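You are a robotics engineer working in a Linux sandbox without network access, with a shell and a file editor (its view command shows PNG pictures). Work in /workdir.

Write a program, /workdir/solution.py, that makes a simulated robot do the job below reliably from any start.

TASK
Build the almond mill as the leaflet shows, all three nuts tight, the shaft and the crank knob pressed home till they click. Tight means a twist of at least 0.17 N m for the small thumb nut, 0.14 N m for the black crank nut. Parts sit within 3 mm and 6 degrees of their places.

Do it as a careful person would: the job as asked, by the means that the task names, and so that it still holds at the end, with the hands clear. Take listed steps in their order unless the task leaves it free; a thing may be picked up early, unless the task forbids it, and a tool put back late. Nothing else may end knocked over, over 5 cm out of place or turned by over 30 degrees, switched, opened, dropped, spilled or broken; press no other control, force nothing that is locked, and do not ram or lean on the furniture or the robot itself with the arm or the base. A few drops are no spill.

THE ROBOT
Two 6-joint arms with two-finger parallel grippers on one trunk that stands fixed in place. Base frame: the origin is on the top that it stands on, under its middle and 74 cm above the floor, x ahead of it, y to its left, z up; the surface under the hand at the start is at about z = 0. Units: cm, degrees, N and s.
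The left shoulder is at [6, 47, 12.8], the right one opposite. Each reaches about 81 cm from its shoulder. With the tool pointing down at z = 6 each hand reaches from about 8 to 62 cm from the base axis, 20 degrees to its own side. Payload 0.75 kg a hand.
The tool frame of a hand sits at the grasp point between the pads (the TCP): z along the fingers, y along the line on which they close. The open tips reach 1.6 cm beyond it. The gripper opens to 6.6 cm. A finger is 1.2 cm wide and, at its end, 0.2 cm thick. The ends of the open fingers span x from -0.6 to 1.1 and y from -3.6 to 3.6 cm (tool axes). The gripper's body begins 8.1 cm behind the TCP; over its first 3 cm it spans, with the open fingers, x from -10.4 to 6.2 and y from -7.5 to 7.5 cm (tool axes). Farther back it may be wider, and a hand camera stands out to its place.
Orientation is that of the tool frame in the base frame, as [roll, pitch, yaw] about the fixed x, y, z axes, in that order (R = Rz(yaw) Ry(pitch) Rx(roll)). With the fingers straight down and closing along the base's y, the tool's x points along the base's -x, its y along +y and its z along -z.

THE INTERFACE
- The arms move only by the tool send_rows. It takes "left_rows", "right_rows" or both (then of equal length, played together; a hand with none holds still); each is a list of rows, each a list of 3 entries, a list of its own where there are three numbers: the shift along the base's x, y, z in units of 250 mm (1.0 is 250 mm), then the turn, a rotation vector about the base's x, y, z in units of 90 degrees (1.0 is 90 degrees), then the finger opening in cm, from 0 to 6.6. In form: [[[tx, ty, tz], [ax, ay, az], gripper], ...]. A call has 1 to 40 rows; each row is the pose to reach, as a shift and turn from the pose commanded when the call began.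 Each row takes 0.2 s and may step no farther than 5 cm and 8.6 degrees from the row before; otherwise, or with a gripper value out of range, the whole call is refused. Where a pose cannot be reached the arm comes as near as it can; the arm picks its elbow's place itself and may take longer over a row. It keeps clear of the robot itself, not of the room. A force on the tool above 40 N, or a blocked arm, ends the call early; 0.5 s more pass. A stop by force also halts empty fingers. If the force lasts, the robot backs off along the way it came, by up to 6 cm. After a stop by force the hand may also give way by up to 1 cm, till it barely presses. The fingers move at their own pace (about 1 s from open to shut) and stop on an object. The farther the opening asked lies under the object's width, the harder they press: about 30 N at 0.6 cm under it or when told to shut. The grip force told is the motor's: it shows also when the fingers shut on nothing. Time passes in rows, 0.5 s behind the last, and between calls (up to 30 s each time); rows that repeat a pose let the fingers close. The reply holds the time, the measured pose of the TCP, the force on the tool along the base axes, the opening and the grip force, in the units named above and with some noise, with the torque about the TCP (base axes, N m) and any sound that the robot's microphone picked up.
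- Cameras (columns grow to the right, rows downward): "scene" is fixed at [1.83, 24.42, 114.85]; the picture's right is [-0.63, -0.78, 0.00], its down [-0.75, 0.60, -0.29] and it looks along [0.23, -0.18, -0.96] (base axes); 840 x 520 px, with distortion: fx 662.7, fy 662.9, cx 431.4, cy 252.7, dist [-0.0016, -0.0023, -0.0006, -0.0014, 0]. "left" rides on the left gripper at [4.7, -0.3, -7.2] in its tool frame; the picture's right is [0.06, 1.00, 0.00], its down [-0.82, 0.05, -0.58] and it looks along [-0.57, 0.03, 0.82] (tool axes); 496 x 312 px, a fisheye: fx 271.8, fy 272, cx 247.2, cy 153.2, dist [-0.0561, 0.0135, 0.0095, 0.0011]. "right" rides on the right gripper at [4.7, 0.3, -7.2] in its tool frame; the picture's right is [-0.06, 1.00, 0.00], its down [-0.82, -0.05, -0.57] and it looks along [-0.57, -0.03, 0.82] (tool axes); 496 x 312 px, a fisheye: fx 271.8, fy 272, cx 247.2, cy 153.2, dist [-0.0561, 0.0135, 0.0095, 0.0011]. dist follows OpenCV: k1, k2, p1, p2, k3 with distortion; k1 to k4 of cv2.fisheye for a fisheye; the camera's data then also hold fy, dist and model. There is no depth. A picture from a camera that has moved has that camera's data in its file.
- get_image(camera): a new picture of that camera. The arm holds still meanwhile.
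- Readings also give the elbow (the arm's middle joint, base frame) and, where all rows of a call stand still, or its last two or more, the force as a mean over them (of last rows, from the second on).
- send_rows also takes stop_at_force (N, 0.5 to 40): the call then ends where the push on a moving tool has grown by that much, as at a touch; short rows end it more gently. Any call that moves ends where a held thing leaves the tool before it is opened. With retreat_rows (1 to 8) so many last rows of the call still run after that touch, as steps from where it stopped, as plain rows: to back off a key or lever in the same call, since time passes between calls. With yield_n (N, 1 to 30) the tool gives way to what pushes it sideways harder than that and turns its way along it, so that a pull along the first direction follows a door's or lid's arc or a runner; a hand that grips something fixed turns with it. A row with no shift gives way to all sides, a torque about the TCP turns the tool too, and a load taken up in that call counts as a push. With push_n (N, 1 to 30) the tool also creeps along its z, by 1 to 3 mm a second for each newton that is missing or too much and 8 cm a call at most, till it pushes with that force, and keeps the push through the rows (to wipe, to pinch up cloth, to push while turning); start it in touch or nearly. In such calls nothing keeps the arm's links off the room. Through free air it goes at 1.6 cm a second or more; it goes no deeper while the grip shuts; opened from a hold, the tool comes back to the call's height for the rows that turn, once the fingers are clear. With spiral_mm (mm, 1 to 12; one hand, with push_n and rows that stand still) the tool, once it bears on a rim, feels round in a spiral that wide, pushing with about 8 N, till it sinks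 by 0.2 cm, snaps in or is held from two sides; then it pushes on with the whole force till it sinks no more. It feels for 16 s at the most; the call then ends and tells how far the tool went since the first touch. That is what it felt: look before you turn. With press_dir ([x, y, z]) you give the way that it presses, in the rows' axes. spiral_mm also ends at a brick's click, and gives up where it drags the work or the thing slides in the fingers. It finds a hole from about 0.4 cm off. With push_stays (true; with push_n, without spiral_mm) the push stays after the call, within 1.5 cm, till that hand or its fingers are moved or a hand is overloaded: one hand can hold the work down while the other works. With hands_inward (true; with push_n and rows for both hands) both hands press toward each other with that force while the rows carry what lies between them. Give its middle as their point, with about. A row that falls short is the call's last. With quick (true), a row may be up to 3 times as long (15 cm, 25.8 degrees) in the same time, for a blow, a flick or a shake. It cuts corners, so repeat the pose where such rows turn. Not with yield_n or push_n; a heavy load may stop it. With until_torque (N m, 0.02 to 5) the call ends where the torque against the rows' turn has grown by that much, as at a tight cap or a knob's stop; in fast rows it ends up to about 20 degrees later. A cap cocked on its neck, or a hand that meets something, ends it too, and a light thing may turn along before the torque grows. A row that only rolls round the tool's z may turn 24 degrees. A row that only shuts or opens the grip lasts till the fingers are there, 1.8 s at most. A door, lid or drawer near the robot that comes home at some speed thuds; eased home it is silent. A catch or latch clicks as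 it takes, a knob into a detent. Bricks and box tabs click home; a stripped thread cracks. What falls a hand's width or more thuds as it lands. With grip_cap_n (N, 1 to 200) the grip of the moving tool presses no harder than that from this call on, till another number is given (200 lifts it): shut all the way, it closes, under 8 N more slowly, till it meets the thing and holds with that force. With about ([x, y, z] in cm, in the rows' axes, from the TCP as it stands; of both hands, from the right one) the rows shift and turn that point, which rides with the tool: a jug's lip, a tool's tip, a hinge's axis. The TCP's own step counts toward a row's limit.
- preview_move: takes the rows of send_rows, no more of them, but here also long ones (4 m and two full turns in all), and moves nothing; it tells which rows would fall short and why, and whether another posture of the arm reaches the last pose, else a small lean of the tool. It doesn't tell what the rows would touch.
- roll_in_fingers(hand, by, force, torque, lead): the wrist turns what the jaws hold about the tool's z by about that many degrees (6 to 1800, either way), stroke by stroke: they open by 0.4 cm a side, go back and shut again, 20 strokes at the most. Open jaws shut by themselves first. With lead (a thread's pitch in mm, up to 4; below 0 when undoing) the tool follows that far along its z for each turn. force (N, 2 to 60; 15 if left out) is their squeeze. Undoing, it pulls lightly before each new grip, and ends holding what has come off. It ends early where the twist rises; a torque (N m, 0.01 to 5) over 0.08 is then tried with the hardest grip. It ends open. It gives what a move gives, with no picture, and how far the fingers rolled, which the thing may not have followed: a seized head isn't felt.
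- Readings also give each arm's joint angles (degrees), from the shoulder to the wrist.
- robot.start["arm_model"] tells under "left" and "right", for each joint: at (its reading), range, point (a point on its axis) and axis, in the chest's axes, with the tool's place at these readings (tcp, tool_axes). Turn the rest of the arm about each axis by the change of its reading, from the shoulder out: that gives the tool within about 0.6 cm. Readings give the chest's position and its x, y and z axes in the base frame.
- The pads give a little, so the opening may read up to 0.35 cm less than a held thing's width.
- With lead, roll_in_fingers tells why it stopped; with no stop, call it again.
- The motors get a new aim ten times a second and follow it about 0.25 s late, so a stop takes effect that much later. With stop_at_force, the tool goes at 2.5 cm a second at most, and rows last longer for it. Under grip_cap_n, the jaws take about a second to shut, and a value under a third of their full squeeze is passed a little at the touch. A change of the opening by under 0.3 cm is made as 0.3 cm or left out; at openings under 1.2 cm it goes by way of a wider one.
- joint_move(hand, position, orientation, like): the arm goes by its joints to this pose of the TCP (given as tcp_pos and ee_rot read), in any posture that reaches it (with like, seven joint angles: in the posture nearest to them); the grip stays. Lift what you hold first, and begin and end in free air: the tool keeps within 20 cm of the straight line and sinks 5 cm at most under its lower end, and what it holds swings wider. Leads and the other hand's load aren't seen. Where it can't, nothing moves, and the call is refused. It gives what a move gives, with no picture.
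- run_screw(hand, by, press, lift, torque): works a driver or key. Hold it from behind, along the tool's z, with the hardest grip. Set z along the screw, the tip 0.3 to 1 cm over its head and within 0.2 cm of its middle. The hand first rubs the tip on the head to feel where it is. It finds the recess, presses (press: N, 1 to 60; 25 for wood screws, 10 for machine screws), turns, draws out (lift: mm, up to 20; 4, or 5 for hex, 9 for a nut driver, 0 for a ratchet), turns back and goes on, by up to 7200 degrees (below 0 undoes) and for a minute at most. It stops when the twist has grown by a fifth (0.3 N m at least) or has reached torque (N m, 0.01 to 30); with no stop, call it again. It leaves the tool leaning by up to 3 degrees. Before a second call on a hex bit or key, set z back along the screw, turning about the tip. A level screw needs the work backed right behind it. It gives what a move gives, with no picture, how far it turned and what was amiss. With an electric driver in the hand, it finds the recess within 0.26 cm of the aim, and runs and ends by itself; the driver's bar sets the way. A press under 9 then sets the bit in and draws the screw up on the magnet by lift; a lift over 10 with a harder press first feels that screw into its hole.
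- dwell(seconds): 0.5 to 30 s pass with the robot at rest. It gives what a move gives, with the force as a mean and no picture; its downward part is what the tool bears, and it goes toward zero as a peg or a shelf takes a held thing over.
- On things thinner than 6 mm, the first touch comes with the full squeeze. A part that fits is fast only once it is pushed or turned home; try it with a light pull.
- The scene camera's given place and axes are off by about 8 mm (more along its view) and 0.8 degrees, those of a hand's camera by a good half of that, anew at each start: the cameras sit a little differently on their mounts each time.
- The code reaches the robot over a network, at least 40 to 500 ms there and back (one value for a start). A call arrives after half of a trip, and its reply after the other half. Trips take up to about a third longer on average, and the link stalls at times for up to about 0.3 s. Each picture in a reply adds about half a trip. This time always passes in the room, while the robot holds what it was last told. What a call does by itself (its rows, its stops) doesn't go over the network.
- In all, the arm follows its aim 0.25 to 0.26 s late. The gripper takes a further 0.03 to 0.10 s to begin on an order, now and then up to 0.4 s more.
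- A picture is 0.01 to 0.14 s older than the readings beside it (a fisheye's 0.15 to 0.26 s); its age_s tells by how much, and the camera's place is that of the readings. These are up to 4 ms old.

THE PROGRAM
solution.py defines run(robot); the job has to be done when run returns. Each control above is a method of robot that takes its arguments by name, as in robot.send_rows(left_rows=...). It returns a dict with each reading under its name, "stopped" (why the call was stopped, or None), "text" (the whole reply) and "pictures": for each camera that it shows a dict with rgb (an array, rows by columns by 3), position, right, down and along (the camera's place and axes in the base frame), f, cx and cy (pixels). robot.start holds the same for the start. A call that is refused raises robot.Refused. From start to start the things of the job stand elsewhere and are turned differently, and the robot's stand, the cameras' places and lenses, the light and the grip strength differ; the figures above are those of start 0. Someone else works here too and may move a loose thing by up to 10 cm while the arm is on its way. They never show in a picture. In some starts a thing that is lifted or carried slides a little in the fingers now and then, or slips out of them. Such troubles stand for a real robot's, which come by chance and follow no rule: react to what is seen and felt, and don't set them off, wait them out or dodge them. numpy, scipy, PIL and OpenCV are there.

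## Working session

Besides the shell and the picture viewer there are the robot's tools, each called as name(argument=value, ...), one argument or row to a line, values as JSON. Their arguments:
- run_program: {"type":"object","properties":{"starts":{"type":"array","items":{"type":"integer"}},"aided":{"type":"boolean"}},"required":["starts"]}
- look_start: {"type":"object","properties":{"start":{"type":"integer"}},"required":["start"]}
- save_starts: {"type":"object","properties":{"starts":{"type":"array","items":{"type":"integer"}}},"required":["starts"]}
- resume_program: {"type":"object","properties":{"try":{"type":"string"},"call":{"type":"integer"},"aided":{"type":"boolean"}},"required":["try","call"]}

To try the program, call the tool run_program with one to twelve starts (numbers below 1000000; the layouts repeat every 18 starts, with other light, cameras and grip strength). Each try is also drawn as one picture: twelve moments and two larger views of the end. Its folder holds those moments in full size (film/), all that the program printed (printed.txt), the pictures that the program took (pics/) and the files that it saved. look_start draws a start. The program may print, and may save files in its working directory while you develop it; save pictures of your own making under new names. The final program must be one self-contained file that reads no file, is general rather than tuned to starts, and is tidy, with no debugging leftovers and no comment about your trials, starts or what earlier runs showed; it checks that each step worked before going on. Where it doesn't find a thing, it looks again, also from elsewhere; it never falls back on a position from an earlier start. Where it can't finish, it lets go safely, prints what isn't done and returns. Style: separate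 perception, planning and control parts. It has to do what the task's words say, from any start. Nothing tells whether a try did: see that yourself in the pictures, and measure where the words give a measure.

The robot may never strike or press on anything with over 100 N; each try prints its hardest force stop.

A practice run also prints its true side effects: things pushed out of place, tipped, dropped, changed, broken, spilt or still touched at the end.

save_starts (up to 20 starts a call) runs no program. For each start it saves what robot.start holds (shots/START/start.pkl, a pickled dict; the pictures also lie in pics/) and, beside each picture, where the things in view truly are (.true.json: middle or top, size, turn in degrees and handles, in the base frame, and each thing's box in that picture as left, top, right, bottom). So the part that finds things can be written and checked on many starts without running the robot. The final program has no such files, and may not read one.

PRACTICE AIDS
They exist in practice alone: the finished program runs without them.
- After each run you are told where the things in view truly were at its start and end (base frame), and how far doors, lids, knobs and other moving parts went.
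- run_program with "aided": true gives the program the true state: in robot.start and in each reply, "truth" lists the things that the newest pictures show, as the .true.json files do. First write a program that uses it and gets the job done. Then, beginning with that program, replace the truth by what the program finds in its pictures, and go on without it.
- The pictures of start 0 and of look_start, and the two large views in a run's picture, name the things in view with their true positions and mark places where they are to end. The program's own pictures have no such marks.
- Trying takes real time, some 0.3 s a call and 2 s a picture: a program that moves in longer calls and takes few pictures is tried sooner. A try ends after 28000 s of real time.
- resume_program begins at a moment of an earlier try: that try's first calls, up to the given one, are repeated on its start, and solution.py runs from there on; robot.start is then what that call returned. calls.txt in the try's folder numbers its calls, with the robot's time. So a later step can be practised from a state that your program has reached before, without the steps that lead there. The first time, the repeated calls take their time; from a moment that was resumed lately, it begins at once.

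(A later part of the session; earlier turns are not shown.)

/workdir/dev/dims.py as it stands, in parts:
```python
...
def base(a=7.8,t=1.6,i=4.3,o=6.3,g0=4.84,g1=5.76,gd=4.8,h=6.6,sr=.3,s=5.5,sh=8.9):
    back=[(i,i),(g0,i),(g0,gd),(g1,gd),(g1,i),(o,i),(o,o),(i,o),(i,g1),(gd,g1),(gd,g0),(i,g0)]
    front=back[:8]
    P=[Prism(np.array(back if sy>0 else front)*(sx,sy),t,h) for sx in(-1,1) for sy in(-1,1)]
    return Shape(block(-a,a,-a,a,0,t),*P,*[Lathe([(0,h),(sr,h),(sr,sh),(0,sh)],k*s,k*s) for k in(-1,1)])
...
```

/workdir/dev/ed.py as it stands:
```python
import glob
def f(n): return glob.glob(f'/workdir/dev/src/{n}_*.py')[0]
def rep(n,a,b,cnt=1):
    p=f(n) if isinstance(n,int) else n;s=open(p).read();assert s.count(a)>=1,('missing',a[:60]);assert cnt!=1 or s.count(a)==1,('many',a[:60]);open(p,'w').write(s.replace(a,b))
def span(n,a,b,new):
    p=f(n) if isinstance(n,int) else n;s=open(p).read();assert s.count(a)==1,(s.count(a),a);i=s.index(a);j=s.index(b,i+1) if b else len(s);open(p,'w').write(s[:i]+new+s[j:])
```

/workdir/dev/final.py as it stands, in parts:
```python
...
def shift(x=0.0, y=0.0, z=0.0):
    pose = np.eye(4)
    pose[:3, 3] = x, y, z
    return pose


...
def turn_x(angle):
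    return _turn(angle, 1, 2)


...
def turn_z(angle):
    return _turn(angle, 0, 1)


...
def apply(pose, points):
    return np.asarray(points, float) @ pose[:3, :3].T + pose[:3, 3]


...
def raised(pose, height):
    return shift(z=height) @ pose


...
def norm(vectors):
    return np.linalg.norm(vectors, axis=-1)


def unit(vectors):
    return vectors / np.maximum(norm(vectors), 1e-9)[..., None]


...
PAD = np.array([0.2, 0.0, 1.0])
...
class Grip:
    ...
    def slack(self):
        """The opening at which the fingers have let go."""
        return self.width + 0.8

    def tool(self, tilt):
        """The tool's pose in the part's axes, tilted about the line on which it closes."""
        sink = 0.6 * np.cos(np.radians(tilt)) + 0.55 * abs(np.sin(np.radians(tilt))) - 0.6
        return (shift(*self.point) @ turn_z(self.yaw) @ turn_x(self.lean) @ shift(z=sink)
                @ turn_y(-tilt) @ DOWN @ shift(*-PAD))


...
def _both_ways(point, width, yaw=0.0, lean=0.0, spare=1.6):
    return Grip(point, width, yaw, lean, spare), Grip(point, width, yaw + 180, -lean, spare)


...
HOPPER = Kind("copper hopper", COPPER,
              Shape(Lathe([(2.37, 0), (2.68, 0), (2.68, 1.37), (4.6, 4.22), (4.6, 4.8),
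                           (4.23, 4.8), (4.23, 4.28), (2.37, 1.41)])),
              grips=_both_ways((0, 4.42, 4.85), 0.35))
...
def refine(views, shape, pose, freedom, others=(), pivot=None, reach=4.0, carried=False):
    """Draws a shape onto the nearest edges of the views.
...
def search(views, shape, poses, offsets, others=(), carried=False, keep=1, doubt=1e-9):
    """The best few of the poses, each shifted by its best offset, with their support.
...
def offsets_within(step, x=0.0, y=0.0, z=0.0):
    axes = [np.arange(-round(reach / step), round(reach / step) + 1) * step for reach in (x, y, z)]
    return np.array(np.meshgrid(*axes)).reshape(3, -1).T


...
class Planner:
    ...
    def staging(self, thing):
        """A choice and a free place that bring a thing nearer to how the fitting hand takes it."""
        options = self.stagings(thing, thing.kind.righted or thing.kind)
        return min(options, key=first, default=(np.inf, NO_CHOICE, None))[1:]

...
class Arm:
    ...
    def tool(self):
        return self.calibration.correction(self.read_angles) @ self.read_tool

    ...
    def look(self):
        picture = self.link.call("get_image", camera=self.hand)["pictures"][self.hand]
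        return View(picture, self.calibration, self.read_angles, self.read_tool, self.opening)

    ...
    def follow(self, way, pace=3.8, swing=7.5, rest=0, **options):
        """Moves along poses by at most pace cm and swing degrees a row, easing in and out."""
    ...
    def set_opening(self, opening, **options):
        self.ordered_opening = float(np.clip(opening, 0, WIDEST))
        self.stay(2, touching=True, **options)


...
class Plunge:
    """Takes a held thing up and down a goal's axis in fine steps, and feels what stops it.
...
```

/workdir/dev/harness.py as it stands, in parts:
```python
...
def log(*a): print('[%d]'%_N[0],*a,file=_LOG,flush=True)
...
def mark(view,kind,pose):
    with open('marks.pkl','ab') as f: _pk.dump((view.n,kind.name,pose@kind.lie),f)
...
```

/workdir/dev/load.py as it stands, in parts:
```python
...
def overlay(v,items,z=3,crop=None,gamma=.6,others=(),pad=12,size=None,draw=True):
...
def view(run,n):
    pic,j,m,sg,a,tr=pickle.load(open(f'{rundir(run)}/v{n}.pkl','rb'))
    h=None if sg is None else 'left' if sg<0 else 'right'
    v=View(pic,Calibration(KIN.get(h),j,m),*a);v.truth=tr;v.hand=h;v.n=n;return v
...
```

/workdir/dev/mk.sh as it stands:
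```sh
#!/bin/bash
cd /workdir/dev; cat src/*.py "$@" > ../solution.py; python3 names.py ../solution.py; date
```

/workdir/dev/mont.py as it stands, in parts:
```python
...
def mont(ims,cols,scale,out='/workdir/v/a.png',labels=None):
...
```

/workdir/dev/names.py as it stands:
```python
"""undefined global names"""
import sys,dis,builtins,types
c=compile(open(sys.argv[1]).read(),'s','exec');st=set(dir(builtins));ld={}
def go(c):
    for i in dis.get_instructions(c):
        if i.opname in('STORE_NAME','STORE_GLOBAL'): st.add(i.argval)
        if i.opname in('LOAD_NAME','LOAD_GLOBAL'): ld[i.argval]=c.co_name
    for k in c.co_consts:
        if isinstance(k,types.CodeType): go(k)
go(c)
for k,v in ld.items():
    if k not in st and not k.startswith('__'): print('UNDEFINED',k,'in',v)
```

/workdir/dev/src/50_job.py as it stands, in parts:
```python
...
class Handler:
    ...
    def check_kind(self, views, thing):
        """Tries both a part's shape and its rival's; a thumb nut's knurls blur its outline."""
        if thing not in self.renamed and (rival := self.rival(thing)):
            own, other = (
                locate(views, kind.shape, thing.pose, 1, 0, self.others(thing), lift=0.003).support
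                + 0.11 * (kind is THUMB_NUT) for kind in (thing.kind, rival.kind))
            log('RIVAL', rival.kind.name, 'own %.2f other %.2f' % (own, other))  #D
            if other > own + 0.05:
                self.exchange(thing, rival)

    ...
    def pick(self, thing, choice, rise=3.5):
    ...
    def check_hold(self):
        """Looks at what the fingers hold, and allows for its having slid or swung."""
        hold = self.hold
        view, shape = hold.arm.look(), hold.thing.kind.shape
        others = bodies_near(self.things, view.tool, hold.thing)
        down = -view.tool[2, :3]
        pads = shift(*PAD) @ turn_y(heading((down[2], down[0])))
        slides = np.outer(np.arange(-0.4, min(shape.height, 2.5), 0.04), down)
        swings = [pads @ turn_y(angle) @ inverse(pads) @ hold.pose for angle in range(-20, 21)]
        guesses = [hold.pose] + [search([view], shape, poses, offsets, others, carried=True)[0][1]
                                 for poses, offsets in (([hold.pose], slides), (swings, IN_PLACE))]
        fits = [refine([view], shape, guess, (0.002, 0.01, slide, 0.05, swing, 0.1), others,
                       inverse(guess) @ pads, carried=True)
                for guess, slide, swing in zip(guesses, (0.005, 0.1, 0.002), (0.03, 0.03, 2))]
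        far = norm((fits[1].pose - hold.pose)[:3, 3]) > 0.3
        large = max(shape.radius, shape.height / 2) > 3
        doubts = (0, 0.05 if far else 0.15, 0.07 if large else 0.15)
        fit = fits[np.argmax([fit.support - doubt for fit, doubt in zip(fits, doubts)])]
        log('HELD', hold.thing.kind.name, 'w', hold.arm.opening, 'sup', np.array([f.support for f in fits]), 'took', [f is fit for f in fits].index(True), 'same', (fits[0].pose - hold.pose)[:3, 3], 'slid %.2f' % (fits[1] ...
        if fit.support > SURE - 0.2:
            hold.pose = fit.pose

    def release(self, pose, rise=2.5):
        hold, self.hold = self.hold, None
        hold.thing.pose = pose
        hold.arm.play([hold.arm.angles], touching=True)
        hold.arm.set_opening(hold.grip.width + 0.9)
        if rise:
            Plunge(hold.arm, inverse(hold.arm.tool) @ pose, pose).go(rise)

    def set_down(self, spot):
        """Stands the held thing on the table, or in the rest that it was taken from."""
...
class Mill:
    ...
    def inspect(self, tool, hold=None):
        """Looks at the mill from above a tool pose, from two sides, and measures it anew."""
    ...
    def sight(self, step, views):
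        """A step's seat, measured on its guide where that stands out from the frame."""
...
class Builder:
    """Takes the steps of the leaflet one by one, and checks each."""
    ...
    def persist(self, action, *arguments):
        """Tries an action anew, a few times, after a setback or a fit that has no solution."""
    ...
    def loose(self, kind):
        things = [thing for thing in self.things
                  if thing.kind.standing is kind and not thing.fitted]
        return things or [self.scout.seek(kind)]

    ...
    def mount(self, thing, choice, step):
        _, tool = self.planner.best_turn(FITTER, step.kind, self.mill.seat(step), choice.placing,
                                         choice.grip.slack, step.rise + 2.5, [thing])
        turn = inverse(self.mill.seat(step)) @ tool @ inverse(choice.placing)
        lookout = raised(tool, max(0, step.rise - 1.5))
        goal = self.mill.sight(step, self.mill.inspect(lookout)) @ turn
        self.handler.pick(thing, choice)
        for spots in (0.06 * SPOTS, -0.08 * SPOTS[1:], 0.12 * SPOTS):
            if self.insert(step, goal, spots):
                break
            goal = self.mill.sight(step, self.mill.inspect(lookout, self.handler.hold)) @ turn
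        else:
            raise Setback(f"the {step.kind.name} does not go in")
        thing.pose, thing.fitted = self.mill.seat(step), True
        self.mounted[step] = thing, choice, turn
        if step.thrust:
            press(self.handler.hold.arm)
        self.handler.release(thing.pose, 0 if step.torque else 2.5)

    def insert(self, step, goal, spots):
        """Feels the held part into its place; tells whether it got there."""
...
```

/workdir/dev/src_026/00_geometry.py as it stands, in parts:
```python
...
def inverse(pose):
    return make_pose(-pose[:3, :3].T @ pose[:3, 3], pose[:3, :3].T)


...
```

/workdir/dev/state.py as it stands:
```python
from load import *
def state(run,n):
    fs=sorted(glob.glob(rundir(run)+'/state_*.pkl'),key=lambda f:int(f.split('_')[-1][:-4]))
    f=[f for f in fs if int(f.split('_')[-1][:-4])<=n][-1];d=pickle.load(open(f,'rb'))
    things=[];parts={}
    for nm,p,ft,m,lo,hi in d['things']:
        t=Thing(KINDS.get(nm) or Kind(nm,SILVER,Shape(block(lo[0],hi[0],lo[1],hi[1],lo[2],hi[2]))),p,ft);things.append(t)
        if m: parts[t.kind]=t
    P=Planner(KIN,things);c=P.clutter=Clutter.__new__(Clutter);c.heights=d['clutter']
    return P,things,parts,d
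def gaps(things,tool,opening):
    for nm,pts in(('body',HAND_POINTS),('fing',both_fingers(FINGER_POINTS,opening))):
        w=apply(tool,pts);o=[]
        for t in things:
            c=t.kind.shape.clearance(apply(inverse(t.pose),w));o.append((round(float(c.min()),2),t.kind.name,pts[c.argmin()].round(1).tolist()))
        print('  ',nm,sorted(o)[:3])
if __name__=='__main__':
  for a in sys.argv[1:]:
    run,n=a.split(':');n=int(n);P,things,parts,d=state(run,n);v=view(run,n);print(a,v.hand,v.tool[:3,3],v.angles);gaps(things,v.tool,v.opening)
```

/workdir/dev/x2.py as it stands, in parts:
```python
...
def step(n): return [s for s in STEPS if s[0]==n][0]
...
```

View /workdir/runs/048_start125/film.png

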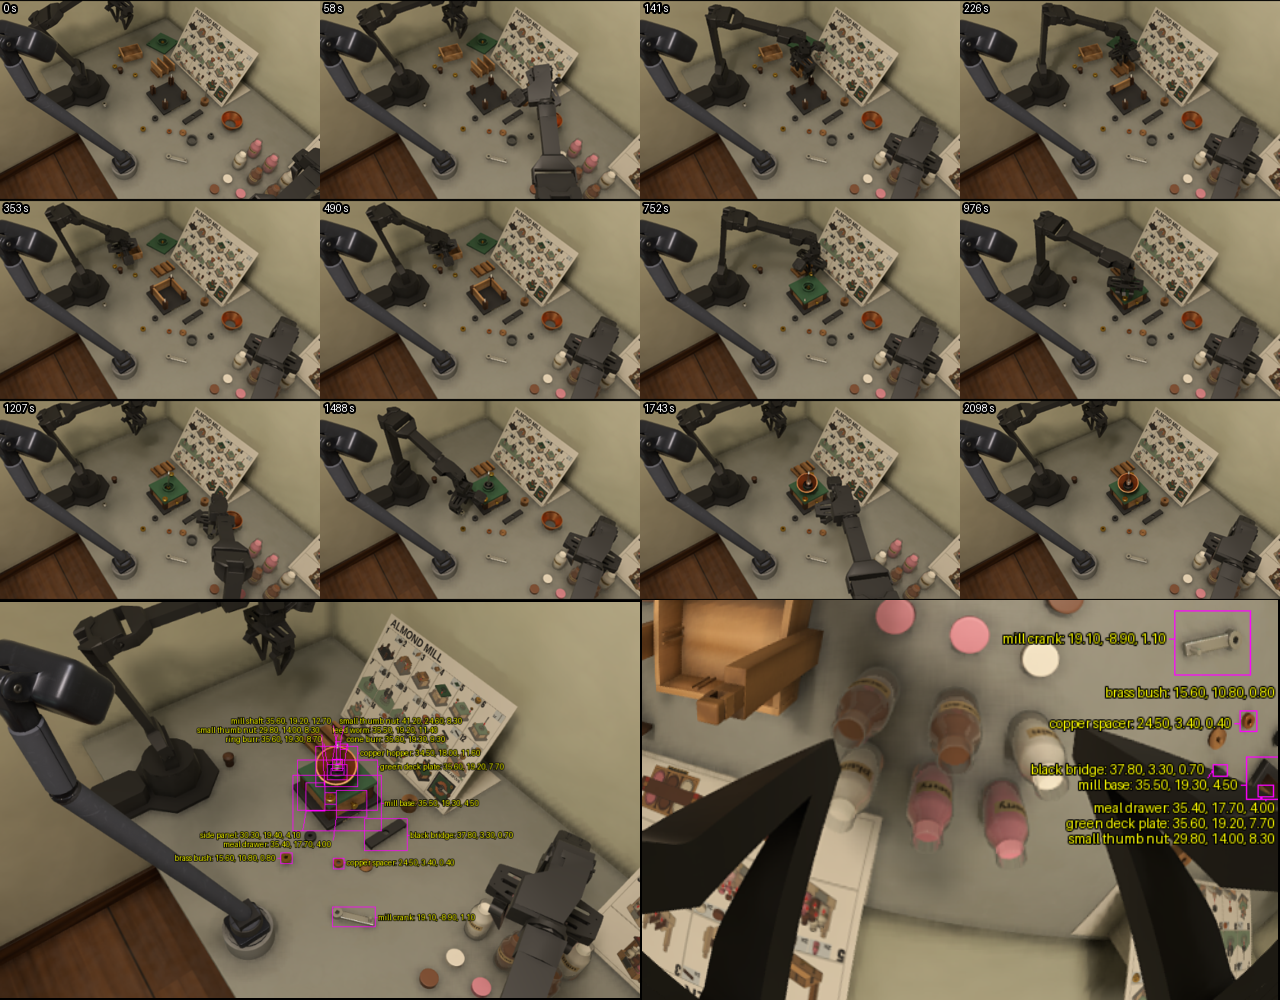

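```bash
cd /workdir/dev; cat > /tmp/s.py <<'E'
import glob,re,os
for d in sorted(glob.glob('/workdir/runs/0[2-4]*')):
    if not os.path.exists(d+'/log.txt'): continue
    L=open(d+'/log.txt',errors='ignore').read().split('\n');kind=None;g=0;base=None;drop=-99;held=''
    for i,l in enumerate(L):
        m=re.match(r'\[(\d+)\] GRIPPED (.*?) w',l)
        if m: g=int(m[1]);kind=m[2];held=''
        if ' DROP ' in l: drop=i
        if ' TRACK ' in l:
            try: base=[float(x) for x in re.findall(r'\[([-\d. ]+)\] yaw',l)[0].split()]
            except: pass
        m=re.search(r'HELD .* took (\d) .*slid ([-\d.]+)',l)
        if m:
            held=m[1]+':'+m[2]
            if m[1]=='1' and float(m[2])>.3: print('      slid',os.path.basename(d),kind,m[2],l.split()[0],g)
        if 'left the tool' in l and '. send' in l and i-drop>6 and base:
            p=[float(x) for x in re.findall(r't [\d.]+ \[([-\d., ]+)\]',l)[0].split(',')]
            print(os.path.basename(d),kind,'calls after grip',int(l[1:l.index(']')])-g,re.findall(r'send . (\d+)',l),re.findall(r'row \d+',l),'dist %.0f z %.0f'%(((p[0]-base[0])**2+(p[1]-base[1])**2)**.5,p[2]),held)
E
python3 /tmp/s.py; grep -n "" ../runs/048_start125/log.txt | grep -E "^[0-9]+:\[(17[5-9]|18[0-9]|19[0-9]|20[0-4])\]" | grep -v "\. send" | cut -c1-170
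```

```text
026_start1 small thumb nut calls after grip 122 ['1'] ['row 1'] dist 9 z 10 
026_start1 small thumb nut calls after grip 123 ['25'] ['row 1'] dist 9 z 10 
026_start2 green deck plate calls after grip 1 ['5'] ['row 5'] dist 33 z 6 
      slid 028_start19 side panel 0.60 [63] 60
028_start19 small thumb nut calls after grip 1 ['5'] ['row 5'] dist 15 z 6 
      slid 028_start19 copper hopper 2.40 [796] 793
      slid 028_start19 copper hopper 1.97 [870] 867
      slid 028_start19 copper hopper 0.63 [876] 867
      slid 028_start19 copper hopper 0.94 [884] 867
      slid 028_start21 copper hopper 1.45 [857] 854
      slid 028_start22 copper hopper 2.20 [881] 878
      slid 028_start24 small thumb nut 0.68 [315] 312
      slid 028_start24 copper hopper 1.30 [954] 951
028_start25 small thumb nut calls after grip 12 ['1'] ['row 1'] dist 8 z 12 1:0.05
030_start18 black crank nut calls after grip 34 ['8'] ['row 5'] dist 0 z 24 0:-0.01
      slid 030_start26 copper spacer 0.78 [1378] 1375
      slid 030_start28 black crank nut 0.31 [1263] 1155
030_start29 black crank nut calls after grip 220 ['4'] ['row 1'] dist 2 z 20 0:-0.02
030_start29 black crank nut calls after grip 239 ['3'] ['row 3'] dist 2 z 19 0:-0.02
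030_start29 black crank nut calls after grip 279 ['3'] ['row 3'] dist 2 z 19 0:-0.02
030_start29 black crank nut calls after grip 298 ['3'] ['row 3'] dist 1 z 19 0:-0.02
030_start29 black crank nut calls after grip 317 ['3'] ['row 3'] dist 2 z 19 0:-0.02
030_start30 copper hopper calls after grip 2 ['29'] ['row 5'] dist 19 z 19 
030_start30 black bridge calls after grip 2 ['20'] ['row 6'] dist 29 z 16 
030_start30 black crank nut calls after grip 2 ['11'] ['row 5'] dist 15 z 7 
      slid 030_start30 black crank nut 0.31 [1241] 1238
      slid 030_start32 side panel 0.42 [168] 165
030_start32 small thumb nut calls after grip 165 ['1'] ['row 1'] dist 9 z 10 0:-0.01
030_start32 small thumb nut calls after grip 204 ['3'] ['row 3'] dist 7 z 10 0:-0.01
      slid 030_start33 black crank nut 0.34 [1372] 1332
      slid 030_start33 black crank nut 0.31 [1671] 1598
      slid 030_start34 green deck plate 0.38 [222] 219
030_start34 brass bush calls after grip 33 ['2'] ['row 1'] dist 12 z 2 1:-0.11
030_start34 black crank nut calls after grip 66 ['9'] ['row 5'] dist 0 z 25 0:0.04
      slid 030_start35 side panel 0.48 [64] 61
030_start35 meal drawer calls after grip 1 ['5'] ['row 5'] dist 22 z 9 
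      slid 030_start35 copper hopper 1.84 [896] 893
      slid 030_start35 black crank nut 0.32 [1469] 1365
      slid 034_start39 side panel 0.60 [80] 77
      slid 034_start39 side panel 0.69 [118] 115
      slid 034_start39 cone burr 0.35 [687] 684
      slid 034_start39 black bridge 0.37 [894] 891
      slid 034_start44 copper hopper 0.82 [893] 890
034_start50 green deck plate calls after grip 1 ['5'] ['row 5'] dist 28 z 6 
034_start50 brass bush calls after grip 2 ['22'] ['row 8'] dist 27 z 24 
034_start51 small thumb nut calls after grip 2 ['15'] ['row 6'] dist 10 z 15 
034_start51 small thumb nut calls after grip 1179 ['2'] ['row 1'] dist 8 z 10 0:-0.06
034_start52 copper hopper calls after grip 2 ['23'] ['row 6'] dist 18 z 18 
      slid 036_start61 side panel 1.10 [108] 105
036_start61 green deck plate calls after grip 1 ['5'] ['row 5'] dist 40 z 6 
      slid 036_start67 side panel 0.33 [235] 232
      slid 037_start71 small thumb nut 0.36 [474] 471
037_start71 feed calls after grip 1 ['5'] ['row 5'] dist 29 z 6 
      slid 037_start74 side panel 0.43 [240] 167
      slid 037_start77 side panel 1.12 [174] 171
039_start73 black crank nut calls after grip 241 ['4'] ['row 4'] dist 2 z 20 0:-0.02
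      slid 040_start79 side panel 0.37 [127] 124
      slid 040_start79 mill shaft 0.80 [792] 786
      slid 040_start80 side panel 1.20 [145] 106
040_start80 small thumb nut calls after grip 2 ['13'] ['row 7'] dist 15 z 15 
      slid 040_start83 green deck plate 0.36 [251] 248
040_start85 small thumb nut calls after grip 2 ['5'] ['row 5'] dist 21 z 11 
      slid 041_start86 side panel 0.78 [166] 163
041_start87 small thumb nut calls after grip 1 ['5'] ['row 5'] dist 12 z 5 
      slid 041_start89 side panel 0.88 [140] 137
      slid 041_start89 green deck plate 0.71 [246] 243
041_start89 feed calls after grip 1 ['5'] ['row 5'] dist 15 z 6 
041_start89 copper hopper calls after grip 2 ['23'] ['row 8'] dist 26 z 11 
041_start89 copper hopper calls after grip 2 ['20'] ['row 15'] dist 2 z 27 
041_start89 mill crank calls after grip 1 ['5'] ['row 5'] dist 32 z 5 
041_start89 copper spacer calls after grip 2 ['20'] ['row 6'] dist 19 z 16 
      slid 041_start90 side panel 0.77 [125] 122
      slid 041_start90 copper hopper 1.02 [891] 888
041_start90 copper hopper calls after grip 1 ['5'] ['row 4'] dist 17 z 9 
041_start90 black bridge calls after grip 4 ['3'] ['row 3'] dist 17 z 3 0:0.00
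      slid 041_start91 copper hopper 1.36 [779] 776
      slid 041_start92 side panel 0.64 [64] 61
041_start92 copper hopper calls after grip 1 ['5'] ['row 5'] dist 22 z 9 
041_start94 small thumb nut calls after grip 2 ['21'] ['row 6'] dist 28 z 10 
041_start94 mill crank calls after grip 1 ['5'] ['row 5'] dist 20 z 5 
      slid 041_start95 copper hopper 1.11 [900] 897
      slid 044_start106 side panel 0.80 [146] 108
      slid 044_start106 side panel 0.87 [258] 255
      slid 044_start106 cone burr 0.34 [946] 943
      slid 044_start106 copper hopper 1.06 [1164] 1161
044_start106 brass bush calls after grip 1 ['5'] ['row 5'] dist 20 z 6 
      slid 047_start107 copper hopper 0.42 [953] 950
      slid 048_start109 black bridge 0.35 [963] 960
      slid 048_start111 side panel 0.61 [81] 78
      slid 048_start111 copper hopper 1.29 [912] 909
      slid 048_start113 side panel 0.69 [129] 126
      slid 048_start113 side panel 0.90 [168] 165
      slid 048_start113 green deck plate 0.32 [257] 254
048_start113 small thumb nut calls after grip 1 ['5'] ['row 5'] dist 36 z 5 
048_start113 ring burr calls after grip 2 ['17'] ['row 5'] dist 18 z 15 
      slid 048_start121 side panel 0.36 [119] 116
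      slid 048_start121 copper hopper 1.16 [886] 883
      slid 048_start125 copper hopper 1.31 [941] 938
048_start125 copper hopper calls after grip 4 ['10'] ['row 1'] dist 5 z 26 1:1.31
252:[177] GRIPPED meal drawer w 0.7 sup 0.84 560 tilt 0.0 moved [-0.   -0.05  0.  ] d [-0.04 -0.    0.14]
254:[178]   go 3.50 lag -0.03 bear -8.2 miss [0.09 0.01 0.18] err [0. 0. 0. 0.]
256:[180] HELD meal drawer w 0.7 sup [0.87 0.87 0.87] took 0 same [ 0.01  0.03 -0.02] slid -0.04 swung -0.1 [35.48 17.49 11.2 ] yaw -2.5 tilt 0.4 None
258:[181]   go 6.25 lag -0.53 bear -2.9 miss [-0.09  0.03  0.21] err [0. 0. 0. 0.]
260:[182]   go 5.80 lag 0.00 bear -3.3 miss [0.08 0.08 0.14] err [-0.05  0.02  0.12 -0.31]
262:[183]   go 5.35 lag 0.16 bear -3.2 miss [ 0.04  0.07 -0.  ] err [-0.05  0.02  0.12 -0.31]
264:[184]   go 4.70 lag 0.22 bear -2.7 miss [ 0.08  0.02 -0.08] err [-0.04  0.04  0.12 -0.25]
266:[185]   go 4.40 lag 0.34 bear -1.1 miss [ 0.12  0.07 -0.07] err [-0.04  0.04  0.12 -0.25]
268:[186]   go 4.10 lag 0.14 bear -0.5 miss [0.11 0.05 0.13] err [-0.04  0.04  0.12 -0.25]
269:[186] TAP True h -0.76 [0.11 0.05 0.13] bear -0.5
270:[187] HELD meal drawer w 0.7 sup [0.88 0.88 0.88] took 0 same [ 0.  0. -0.] slid -0.01 swung -0.1 [35.57 17.48  7.96] yaw -2.1 tilt 0.5 None
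272:[188]   go 3.20 lag 0.25 bear 0.7 miss [0.08 0.   0.17] err [-0.04  0.04  0.12 -0.25]
274:[189]   go 3.00 lag 0.28 bear 0.2 miss [ 0.05 -0.04  0.16] err [-0.04  0.04  0.12 -0.25]
276:[190]   go 2.10 lag 0.40 bear -0.1 miss [ 0.11 -0.03  0.06] err [-0.04  0.04  0.12 -0.25]
278:[191]   go 1.20 lag 0.35 bear 0.3 miss [ 0.11 -0.1   0.15] err [-0.04  0.04  0.12 -0.25]
280:[192]   go 0.30 lag 0.27 bear -1.6 miss [ 0.06 -0.03  0.3 ] err [-0.04  0.04  0.12 -0.25]
282:[193]   go 0.00 lag 0.23 bear 0.2 miss [ 0.08 -0.06  0.03] err [-0.04  0.04  0.12 -0.25]
284:[194]   go -0.30 lag 0.31 bear -0.3 miss [ 0.11 -0.13  0.17] err [-0.04  0.04  0.12 -0.25]
286:[195]   go -0.60 lag 0.57 bear 7.4 miss [ 0.07 -0.02  0.05] err [-0.04  0.04  0.12 -0.25]
288:[196]   go 0.77 lag 0.05 bear -6.6 miss [ 0.14 -0.16 -0.3 ] err [-0.04  0.04  0.12 -0.25]
290:[197]   go 0.32 lag -0.01 bear -3.2 miss [0.05 0.01 0.  ] err [-0.04  0.04  0.12 -0.25]
292:[198]   go 0.00 lag 0.22 bear 0.5 miss [ 0.08 -0.06  0.  ] err [-0.02  0.05  0.12 -0.26]
294:[199]   go -0.30 lag 0.31 bear 0.3 miss [ 0.09 -0.08 -0.11] err [-0.02  0.05  0.12 -0.26]
296:[200]   go -0.60 lag 0.58 bear 6.6 miss [ 0.09 -0.07 -0.08] err [-0.02  0.05  0.12 -0.26]
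298:[201]   go 0.78 lag 0.03 bear -4.8 miss [ 0.2   0.02 -0.2 ] err [-0.02  0.05  0.12 -0.26]
300:[202]   go 0.33 lag 0.38 bear 1.1 miss [ 0.12 -0.   -0.07] err [-0.02  0.05  0.12 -0.26]
302:[203]   go 0.13 lag 0.37 bear 1.8 miss [0.11 0.   0.02] err [-0.02  0.05  0.12 -0.26]
303:[204] STUCK [0.06 0.05 0.05 0.5 ] None
```

```bash
cd /workdir/dev; cat > /tmp/d.py <<'E'
import sys;sys.path.insert(0,'/workdir/dev')
from fp import *
ims=[]
for run,n in [('048_start125',938),('048_start125',941),('048_start125',953),('048_start121',883),('048_start121',886),('048_start125',955),('048_start111',912),('041_start95',900),('048_start125',1004)]:
    v=view(run,n);ims.append(np.ascontiguousarray(overlay(v,[],z=.9)))
mont(ims,3,1)
E
python3 /tmp/d.py; grep -h "HELD copper hopper\|GRIPPED copper hopper" ../runs/048*/log.txt ../runs/041*/log.txt | cut -c1-125
```

```text
[888] GRIPPED copper hopper w 0.24 sup 0.71 521 tilt 0.1 moved [-0.06 -0.09 -0.01] d [-0.17 -0.05 -0.09]
[891] HELD copper hopper w 0.24 sup [0.51 0.77 0.53] took 1 same [ 0.02 -0.08  0.03] slid 0.26 swung -6.3 [13.86  8.01  4.36]
[917] GRIPPED copper hopper w 0.27 sup 0.83 488 tilt 0.1 moved [-0.05  0.04 -0.  ] d [-0.13 -0.02 -0.12]
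[920] HELD copper hopper w 0.27 sup [0.59 0.84 0.51] took 1 same [0.01 0.06 0.02] slid 0.22 swung -2.9 [35.28  9.58 22.92] ya
[926] HELD copper hopper w 0.27 sup [0.85 0.87 0.84] took 0 same [-0.   -0.01 -0.  ] slid -0.02 swung 0.1 [35.15  9.56 11.57]
[869] GRIPPED copper hopper w 0.3 sup 0.85 438 tilt 0.2 moved [ 0.04 -0.18 -0.  ] d [-0.02 -0.09 -0.17]
[872] HELD copper hopper w 0.19 sup [0.35 0.69 0.43] took 1 same [-0.   -0.01  0.01] slid 0.26 swung 1.1 [16.06 -6.07  4.53] 
[898] GRIPPED copper hopper w 0.23 sup 0.80 380 tilt 0.0 moved [0.49 0.07 0.  ] d [ 0.39  0.06 -0.18]
[901] HELD copper hopper w 0.23 sup [0.37 0.75 0.35] took 1 same [-0.   -0.01 -0.  ] slid 0.29 swung -0.3 [28.   12.91 22.76]
[909] HELD copper hopper w 0.23 sup [0.76 0.78 0.76] took 0 same [0.   0.   0.01] slid 0.03 swung 0.4 [27.99 13.16 11.46] yaw
[812] GRIPPED copper hopper w 0.27 sup 0.83 516 tilt 0.1 moved [ 0.07 -0.05  0.01] d [-0.09 -0.01 -0.08]
[815] HELD copper hopper w 0.27 sup [0.83 0.87 0.83] took 0 same [-0.01 -0.03  0.03] slid 0.10 swung 0.3 [13.8  -6.12  4.64] 
[842] GRIPPED copper hopper w 0.27 sup 0.83 513 tilt 0.1 moved [ 0.35  0.06 -0.  ] d [ 0.29 -0.01 -0.01]
[845] HELD copper hopper w 0.27 sup [0.89 0.89 0.9 ] took 0 same [-0.01  0.01  0.01] slid 0.01 swung -0.5 [34.52 10.02 23.03]
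[851] HELD copper hopper w 0.27 sup [0.88 0.88 0.88] took 0 same [0.01 0.02 0.01] slid 0.03 swung -0.0 [34.47  9.89 11.58] ya
[881] GRIPPED copper hopper w 0.24 sup 0.87 487 tilt 0.1 moved [ 0.38 -0.09 -0.  ] d [ 0.41 -0.04 -0.07]
[884] HELD copper hopper w 0.24 sup [0.74 0.85 0.7 ] took 0 same [-0.01 -0.07  0.04] slid 0.16 swung 0.0 [13.95 -6.06  4.82] 
[909] GRIPPED copper hopper w 0.31 sup 0.82 463 tilt 0.1 moved [ 0.5   0.11 -0.  ] d [ 0.36  0.08 -0.13]
[912] HELD copper hopper w 0.19 sup [0.23 0.42 0.29] took 1 same [0.01 0.01 0.  ] slid 1.29 swung -5.2 [28.47  6.88 21.6 ] ya
[919] HELD copper hopper w 0.19 sup [0.34 0.71 0.4 ] took 1 same [-0.01 -0.02 -0.  ] slid -0.59 swung -4.3 [28.58  6.89 11.84
[777] GRIPPED copper hopper w 0.28 sup 0.83 426 tilt 0.1 moved [ 0.23 -0.   -0.01] d [ 0.23 -0.   -0.06]
[780] HELD copper hopper w 0.28 sup [0.68 0.85 0.62] took 1 same [-0.01 -0.07  0.04] slid 0.17 swung 0.1 [13.93 -6.16  4.57] 
[805] GRIPPED copper hopper w 0.32 sup 0.77 427 tilt 0.2 moved [ 0.06  0.24 -0.  ] d [-0.09  0.08 -0.17]
[808] HELD copper hopper w 0.18 sup [0.51 0.69 0.5 ] took 1 same [-0.04  0.01  0.01] slid 0.22 swung -0.1 [28.07  5.54 23.  ]
[816] HELD copper hopper w 0.18 sup [0.8  0.81 0.81] took 0 same [-0.01 -0.01  0.01] slid 0.02 swung 0.2 [27.8   5.72 11.54] 
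[965] GRIPPED copper hopper w 0.26 sup 0.62 390 tilt 0.2 moved [-0.14  0.05 -0.01] d [-0.18  0.08 -0.13]
[968] HELD copper hopper w 0.26 sup [0.42 0.79 0.47] took 1 same [-0.   -0.1   0.03] slid 0.27 swung -4.3 [19.83 -4.08  4.54]
[994] GRIPPED copper hopper w 0.3 sup 0.78 480 tilt 0.1 moved [ 0.19 -0.11 -0.01] d [ 0.24  0.05 -0.07]
[997] HELD copper hopper w 0.3 sup [0.58 0.75 0.5 ] took 1 same [-0.01 -0.06  0.03] slid 0.23 swung -0.8 [33.65  9.53 22.79] 
[1003] HELD copper hopper w 0.3 sup [0.81 0.82 0.82] took 0 same [-0.01 -0.01  0.01] slid 0.03 swung 0.1 [33.47  9.52 11.53] 
[792] GRIPPED copper hopper w 0.17 sup 0.84 426 tilt 0.0 moved [-0.07  0.01 -0.  ] d [-0.14 -0.02 -0.07]
[795] HELD copper hopper w 0.17 sup [0.81 0.85 0.8 ] took 0 same [-0.03 -0.05  0.03] slid 0.11 swung -0.2 [15.89 -6.04  4.68]
[820] GRIPPED copper hopper w 0.27 sup 0.87 426 tilt 0.0 moved [0.29 0.03 0.  ] d [ 0.3  -0.02 -0.01]
[823] HELD copper hopper w 0.27 sup [0.37 0.77 0.36] took 1 same [0.   0.02 0.  ] slid 0.26 swung 0.0 [32.59 11.   22.82] yaw
[829] HELD copper hopper w 0.27 sup [0.84 0.87 0.83] took 0 same [-0.   -0.01 -0.01] slid -0.04 swung -0.1 [32.66 10.86 11.49
[883] GRIPPED copper hopper w 0.31 sup 0.90 478 tilt 0.1 moved [-0.1  -0.02  0.01] d [-0.15  0.09 -0.07]
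[886] HELD copper hopper w 0.27 sup [0.26 0.35 0.3 ] took 1 same [0.   0.01 0.  ] slid 1.16 swung -3.4 [19.93 -4.    3.68] ya
[914] GRIPPED copper hopper w 0.29 sup 0.85 553 tilt 0.2 moved [ 0.1  -0.14  0.  ] d [ 0.12 -0.11 -0.09]
[917] HELD copper hopper w 0.18 sup [0.61 0.74 0.59] took 0 same [ 0.01 -0.03  0.02] slid 0.15 swung -0.1 [36.31 12.48 23.06]
[923] HELD copper hopper w 0.18 sup [0.7  0.84 0.72] took 0 same [ 0.01 -0.03  0.03] slid 0.13 swung 0.5 [36.52 12.23 11.54] 
[897] GRIPPED copper hopper w 0.27 sup 0.85 472 tilt 0.1 moved [-0.05  0.01 -0.  ] d [-0.04  0.01 -0.03]
[900] HELD copper hopper w 0.27 sup [0.84 0.88 0.84] took 0 same [0.01 0.04 0.02] slid 0.09 swung -0.0 [17.89 -3.99  4.75] ya
[924] GRIPPED copper hopper w 0.27 sup 0.77 444 tilt 0.1 moved [-0.09  0.05 -0.01] d [-0.04  0.04  0.18]
[927] HELD copper hopper w 0.27 sup [0.87 0.86 0.85] took 0 same [-0.  0. -0.] slid -0.01 swung -0.4 [35.05  9.82 23.  ] yaw 
[932] HELD copper hopper w 0.23 sup [0.75 0.81 0.7 ] took 0 same [-0.06  0.03  0.03] slid 0.11 swung -0.9 [35.17  9.89 11.64]
[909] GRIPPED copper hopper w 0.3 sup 0.89 450 tilt 0.0 moved [ 0.03 -0.05 -0.  ] d [ 0.05 -0.04  0.14]
[912] HELD copper hopper w 0.3 sup [0.83 0.83 0.83] took 0 same [-0.02 -0.02  0.01] slid 0.02 swung -0.2 [15.92  1.91  4.82] 
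[938] GRIPPED copper hopper w 0.17 sup 0.81 491 tilt 0.2 moved [ 0.1   0.01 -0.01] d [-0.01  0.01 -0.12]
[941] HELD copper hopper w 0.17 sup [0.18 0.46 0.27] took 1 same [0.   0.02 0.  ] slid 1.31 swung -6.6 [35.41 18.97 21.61] ya
[789] GRIPPED copper hopper w 0.32 sup 0.85 439 tilt 0.1 moved [ 0.07  0.04 -0.  ] d [ 0.04  0.   -0.02]
[792] HELD copper hopper w 0.32 sup [0.85 0.89 0.8 ] took 0 same [-0.   -0.04  0.03] slid 0.09 swung -0.2 [13.79  1.98  4.78]
[818] GRIPPED copper hopper w 0.28 sup 0.77 420 tilt 0.1 moved [ 0.12  0.1  -0.  ] d [ 0.1   0.17 -0.08]
[821] HELD copper hopper w 0.16 sup [0.66 0.69 0.65] took 0 same [-0.02  0.05  0.02] slid 0.12 swung -0.6 [39.   12.7  22.99]
[827] HELD copper hopper w 0.16 sup [0.79 0.79 0.78] took 0 same [-0.01 -0.01  0.01] slid 0.04 swung -0.0 [38.74 12.61 11.39]
[899] GRIPPED copper hopper w 0.22 sup 0.77 437 tilt 0.1 moved [0.45 0.01 0.  ] d [ 0.4   0.02 -0.06]
[902] HELD copper hopper w 0.22 sup [0.38 0.74 0.38] took 1 same [ 0.01  0.01 -0.  ] slid 0.27 swung -0.2 [34.53  9.47 22.75]
[908] HELD copper hopper w 0.22 sup [0.8  0.81 0.8 ] took 0 same [-0.01  0.01  0.  ] slid 0.00 swung -0.2 [34.53  9.64 11.43]
[966] GRIPPED copper hopper w 0.27 sup 0.87 490 tilt 0.1 moved [-0.1   0.01 -0.  ] d [-0.06  0.03 -0.09]
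[969] HELD copper hopper w 0.27 sup [0.82 0.88 0.81] took 0 same [-0.03  0.03  0.03] slid 0.10 swung -0.2 [17.98 -4.05  4.67]
[996] GRIPPED copper hopper w 0.3 sup 0.80 409 tilt 0.1 moved [ 0.12 -0.14 -0.  ] d [0.04 0.02 0.08]
[999] HELD copper hopper w 0.3 sup [0.86 0.86 0.86] took 0 same [-0.    0.02 -0.  ] slid -0.02 swung -0.4 [34.86  9.95 23.14]
[1005] HELD copper hopper w 0.3 sup [0.84 0.82 0.85] took 0 same [0.01 0.04 0.01] slid 0.03 swung -0.2 [34.9   9.83 11.26] ya
[857] GRIPPED copper hopper w 0.31 sup 0.92 432 tilt 0.1 moved [ 0.08 -0.04 -0.01] d [ 0.1   0.03 -0.04]
[890] GRIPPED copper hopper w 0.31 sup 0.75 437 tilt 0.4 moved [ 0.07  0.06 -0.02] d [ 0.06  0.03 -0.1 ]
[893] HELD copper hopper w 0.31 sup [0.78 0.9  0.75] took 0 same [ 0.01 -0.06  0.03] slid 0.12 swung 0.1 [15.83  2.    4.79] 
[918] GRIPPED copper hopper w 0.18 sup 0.80 502 tilt 0.4 moved [ 0.16 -0.02 -0.01] d [ 0.07 -0.05 -0.02]
[952] GRIPPED copper hopper w 5.25 sup 0.35 453 tilt 4.9 moved [0.   0.14 0.  ] d [0.31 0.21 0.11]
[955] HELD copper hopper w 5.25 sup [0.31 0.33 0.32] took 0 same [-0.   -0.01  0.  ] slid 0.08 swung -0.7 [15.98  1.73  6.61]
[986] GRIPPED copper hopper w 0.16 sup 0.87 471 tilt 0.7 moved [0.   0.06 0.  ] d [-0.17  0.02 -0.07]
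[989] HELD copper hopper w 0.16 sup [0.56 0.87 0.46] took 1 same [-0.07  0.1   0.01] slid 0.22 swung -2.7 [15.99  1.56  4.61]
[1019] GRIPPED copper hopper w 0.29 sup 0.88 520 tilt 0.9 moved [-0.03  0.06 -0.  ] d [-0.06  0.03 -0.1 ]
[1022] HELD copper hopper w 0.18 sup [0.7  0.85 0.68] took 0 same [-0.02  0.03  0.03] slid 0.15 swung 0.1 [35.42 19.12 23.14]
[1028] HELD copper hopper w 0.18 sup [0.62 0.83 0.62] took 1 same [-0.    0.01  0.02] slid 0.16 swung 0.5 [35.23 19.07 11.1 ]
[888] GRIPPED copper hopper w 0.23 sup 0.84 450 tilt 0.2 moved [-0.12 -0.05 -0.01] d [-0.14 -0.06  0.04]
[891] HELD copper hopper w 0.18 sup [0.29 0.49 0.38] took 1 same [ 0.01 -0.03  0.  ] slid 1.02 swung -2.5 [13.77  8.08  3.88]
[919] GRIPPED copper hopper w 0.16 sup 0.74 452 tilt 0.1 moved [-0.26  0.06  0.01] d [-0.07  0.08  0.53]
[945] GRIPPED copper hopper w 0.16 sup 0.77 455 tilt 0.1 moved [-0.05 -0.01 -0.  ] d [-0.07  0.04 -0.02]
[948] HELD copper hopper w 0.18 sup [0.62 0.76 0.63] took 0 same [-0.03  0.04  0.02] slid 0.17 swung -0.4 [35.26  9.59 23.07]
[954] HELD copper hopper w 0.16 sup [0.77 0.82 0.76] took 0 same [-0.    0.02  0.02] slid 0.11 swung -0.2 [35.1   9.74 11.63]
[776] GRIPPED copper hopper w 0.32 sup 0.86 521 tilt 0.1 moved [ 0.09 -0.37  0.  ] d [ 0.06 -0.17 -0.18]
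[779] HELD copper hopper w 0.27 sup [0.25 0.35 0.37] took 1 same [0. 0. 0.] slid 1.36 swung -10.6 [15.95 -6.15  3.45] yaw -10
[808] GRIPPED copper hopper w 0.27 sup 0.76 532 tilt 0.1 moved [ 0.13 -0.12 -0.01] d [ 0.3  -0.03  0.02]
[811] HELD copper hopper w 0.26 sup [0.51 0.74 0.47] took 1 same [-0.    0.05  0.02] slid 0.22 swung -0.0 [27.98 13.18 22.99]
[817] HELD copper hopper w 0.26 sup [0.69 0.69 0.66] took 0 same [0.01 0.03 0.03] slid 0.09 swung 0.5 [27.98 13.28 11.46] yaw
[795] GRIPPED copper hopper w 0.28 sup 0.82 578 tilt 0.1 moved [-0.04 -0.07 -0.  ] d [-0.1   0.   -0.16]
[798] HELD copper hopper w 0.28 sup [0.48 0.79 0.48] took 1 same [-0.03 -0.04  0.02] slid 0.22 swung 0.4 [13.99 -5.9   4.49] 
[826] GRIPPED copper hopper w 0.43 sup 0.78 495 tilt 0.3 moved [0.21 0.16 0.01] d [ 0.15  0.07 -0.09]
[854] GRIPPED copper hopper w 0.36 sup 0.75 485 tilt 0.1 moved [-0.11  0.01 -0.01] d [-0.12  0.04 -0.13]
[857] HELD copper hopper w 0.25 sup [0.43 0.69 0.44] took 1 same [-0.04  0.02  0.01] slid 0.24 swung 0.4 [34.54  9.88 23.07] 
[863] HELD copper hopper w 0.25 sup [0.71 0.71 0.71] took 0 same [-0.02 -0.01  0.  ] slid -0.01 swung -0.0 [34.46  9.84 11.6 
[811] GRIPPED copper hopper w 0.31 sup 0.83 395 tilt 0.0 moved [ 0.01 -0.19  0.  ] d [ 0.1  -0.05  0.14]
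[814] HELD copper hopper w 0.31 sup [0.85 0.87 0.86] took 0 same [ 0.03 -0.    0.01] slid 0.03 swung 0.4 [13.94 -6.03  4.77] 
[842] GRIPPED copper hopper w 0.22 sup 0.75 456 tilt 0.2 moved [-0.14  0.16  0.01] d [-0.21  0.08  0.02]
[845] HELD copper hopper w 0.22 sup [0.79 0.84 0.78] took 0 same [-0.    0.02  0.02] slid 0.09 swung -0.0 [28.7   7.13 22.8 ]
[851] HELD copper hopper w 0.22 sup [0.8  0.85 0.79] took 0 same [0.01 0.02 0.02] slid 0.09 swung 0.5 [28.56  6.99 11.45] yaw
[843] GRIPPED copper hopper w 0.28 sup 0.88 443 tilt 0.1 moved [ 0.35 -0.05 -0.01] d [ 0.28  0.01 -0.06]
[846] HELD copper hopper w 0.27 sup [0.88 0.9  0.84] took 0 same [-0.02 -0.05  0.02] slid 0.08 swung -0.4 [13.88 -6.    4.69]
[871] GRIPPED copper hopper w 0.17 sup 0.79 510 tilt 0.2 moved [ 0.18  0.04 -0.  ] d [ 0.1   0.04 -0.02]
[874] HELD copper hopper w 0.18 sup [0.6  0.81 0.59] took 1 same [-0.02  0.06  0.03] slid 0.19 swung -0.3 [28.01  5.55 22.9 ]
[880] HELD copper hopper w 0.18 sup [0.88 0.88 0.87] took 0 same [ 0.   -0.03 -0.01] slid -0.05 swung 0.1 [27.86  5.74 11.42]
[870] GRIPPED copper hopper w 0.31 sup 0.86 474 tilt 0.1 moved [-0.03 -0.12  0.  ] d [-0.07 -0.09  0.1 ]
[873] HELD copper hopper w 0.31 sup [0.78 0.88 0.79] took 0 same [-0.01 -0.04  0.03] slid 0.13 swung 0.3 [20.05 -4.12  4.75] 
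[897] GRIPPED copper hopper w 0.34 sup 0.83 512 tilt 0.0 moved [ 0.02  0.25 -0.01] d [-0.25  0.18 -0.13]
[900] HELD copper hopper w 0.31 sup [0.23 0.36 0.28] took 1 same [0.01 0.02 0.  ] slid 1.11 swung -6.2 [33.86  9.69 21.8 ] ya
[920] HELD copper hopper w 0.27 sup [0.28 0.49 0.47] took 1 same [ 0.   -0.02 -0.  ] slid -0.36 swung -3.4 [33.59  9.8  11.93
```

View /workdir/v/a.png

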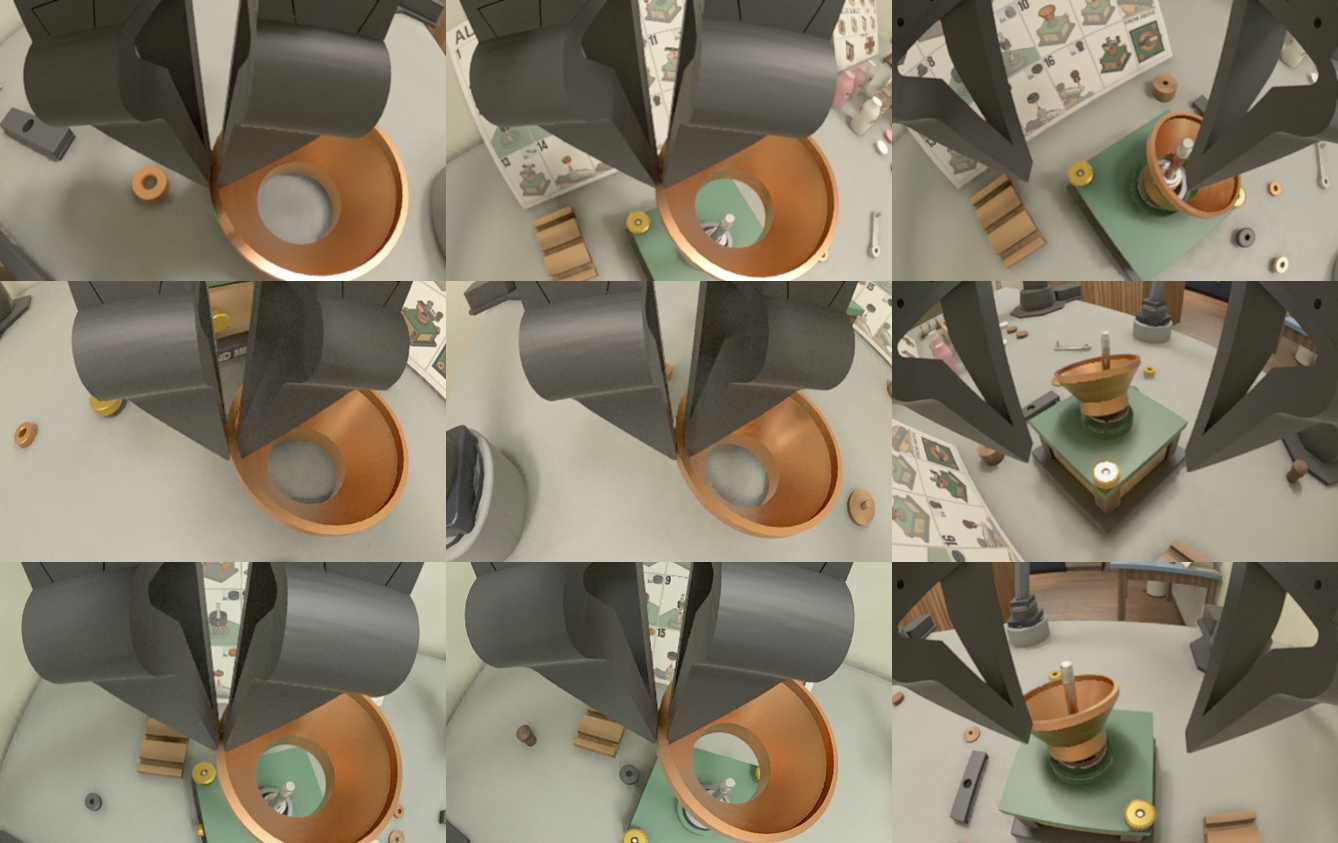

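```bash
cd /workdir/dev; cat > /tmp/e.py <<'E'
import sys;sys.path.insert(0,'/workdir/dev')
from ed import *
rep(50,'if other > own + 0.05:','if other > own + 0.08:')
rep(50,'''            goal = self.mill.sight(step, self.mill.inspect(lookout, self.handler.hold)) @ turn
''','''            views = self.mill.inspect(raised(tool, step.rise + 1), self.handler.hold)
            goal = self.mill.sight(step, views) @ turn
''')
rep(50,'down = -view.tool[2, :3]','down = -unit(view.tool[2, :3] * (1, 0, 1))')
rep(17,'''        return self.width + 0.8
''','''        return self.width + 0.9 + 2.5 * abs(np.sin(np.radians(self.lean)))
''')
rep(50,'hold.arm.set_opening(hold.grip.width + 0.9)','hold.arm.set_opening(hold.grip.slack)')
E
python3 /tmp/e.py
cat > x18.py <<'E'

def _six(h,tag):
    v=h.arm.look();sh=HOPPER.shape;P=shift(*PAD)
    g=search([v],sh,[P@turn_x(a)@inverse(P)@h.pose for a in range(-16,17,2)],offsets_within(.06,.1,.12,.6),[],carried=True)[0][1]
    f=refine([v],sh,g,(.1,.1,.2,3,1,.1),[],inverse(g)@P,carried=True);p=f.pose
    log('SIX',tag,'w',h.arm.opening,'sup %.2f'%f.support,'lean %.1f'%np.degrees(np.arcsin(p[1,2])),'sw %.1f'%np.degrees(np.arcsin(p[0,2])),'tip r %.2f z %.2f'%(norm(apply(inverse(p),(.2,0,1.6))[:2]),apply(inverse(p),(.2,0,1.6))[2]));mark(v,HOPPER,v.tool@p)
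def _b(self):
    self.persist(self.scout.survey);t=self.loose(HOPPER)[0];H=self.handler
    def go(a,L):
        s,c=np.sin(np.radians(a)),np.cos(np.radians(a));w=.45
        pt=(0,4.23-L*.545+.6*s+w/2*c,4.28-L*.839+.6*c-w/2*s)
        object.__setattr__(HOPPER,'grips',_both_ways(pt,w,lean=-a,spare=2.4));t=self.loose(HOPPER)[0]
        ch,spot=self.planner.staging(t);log('SIX ---',a,L,np.array(pt),ch.hand,ch.cost,ch.tilt)
        H.pick(t,ch);h=H.hold;_six(h,'lifted');T=h.arm.tool
        h.arm.follow([raised(T,12),shift(5,5,12)@T@turn_z(20),raised(T,12),T],pace=3.5);_six(h,'carried')
        H.set_down(spot)
    for a,L in ((26,1.2),(26,1.6),(22,.8),(30,1.2),(22,1.2)): self.persist(go,a,L)
Builder.build=_b
_gr=Plunge.grasp
Plunge.grasp=lambda s,w:_gr(s,9)
E
./mk.sh harness.py x18.py
```

```text
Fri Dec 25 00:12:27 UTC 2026
```

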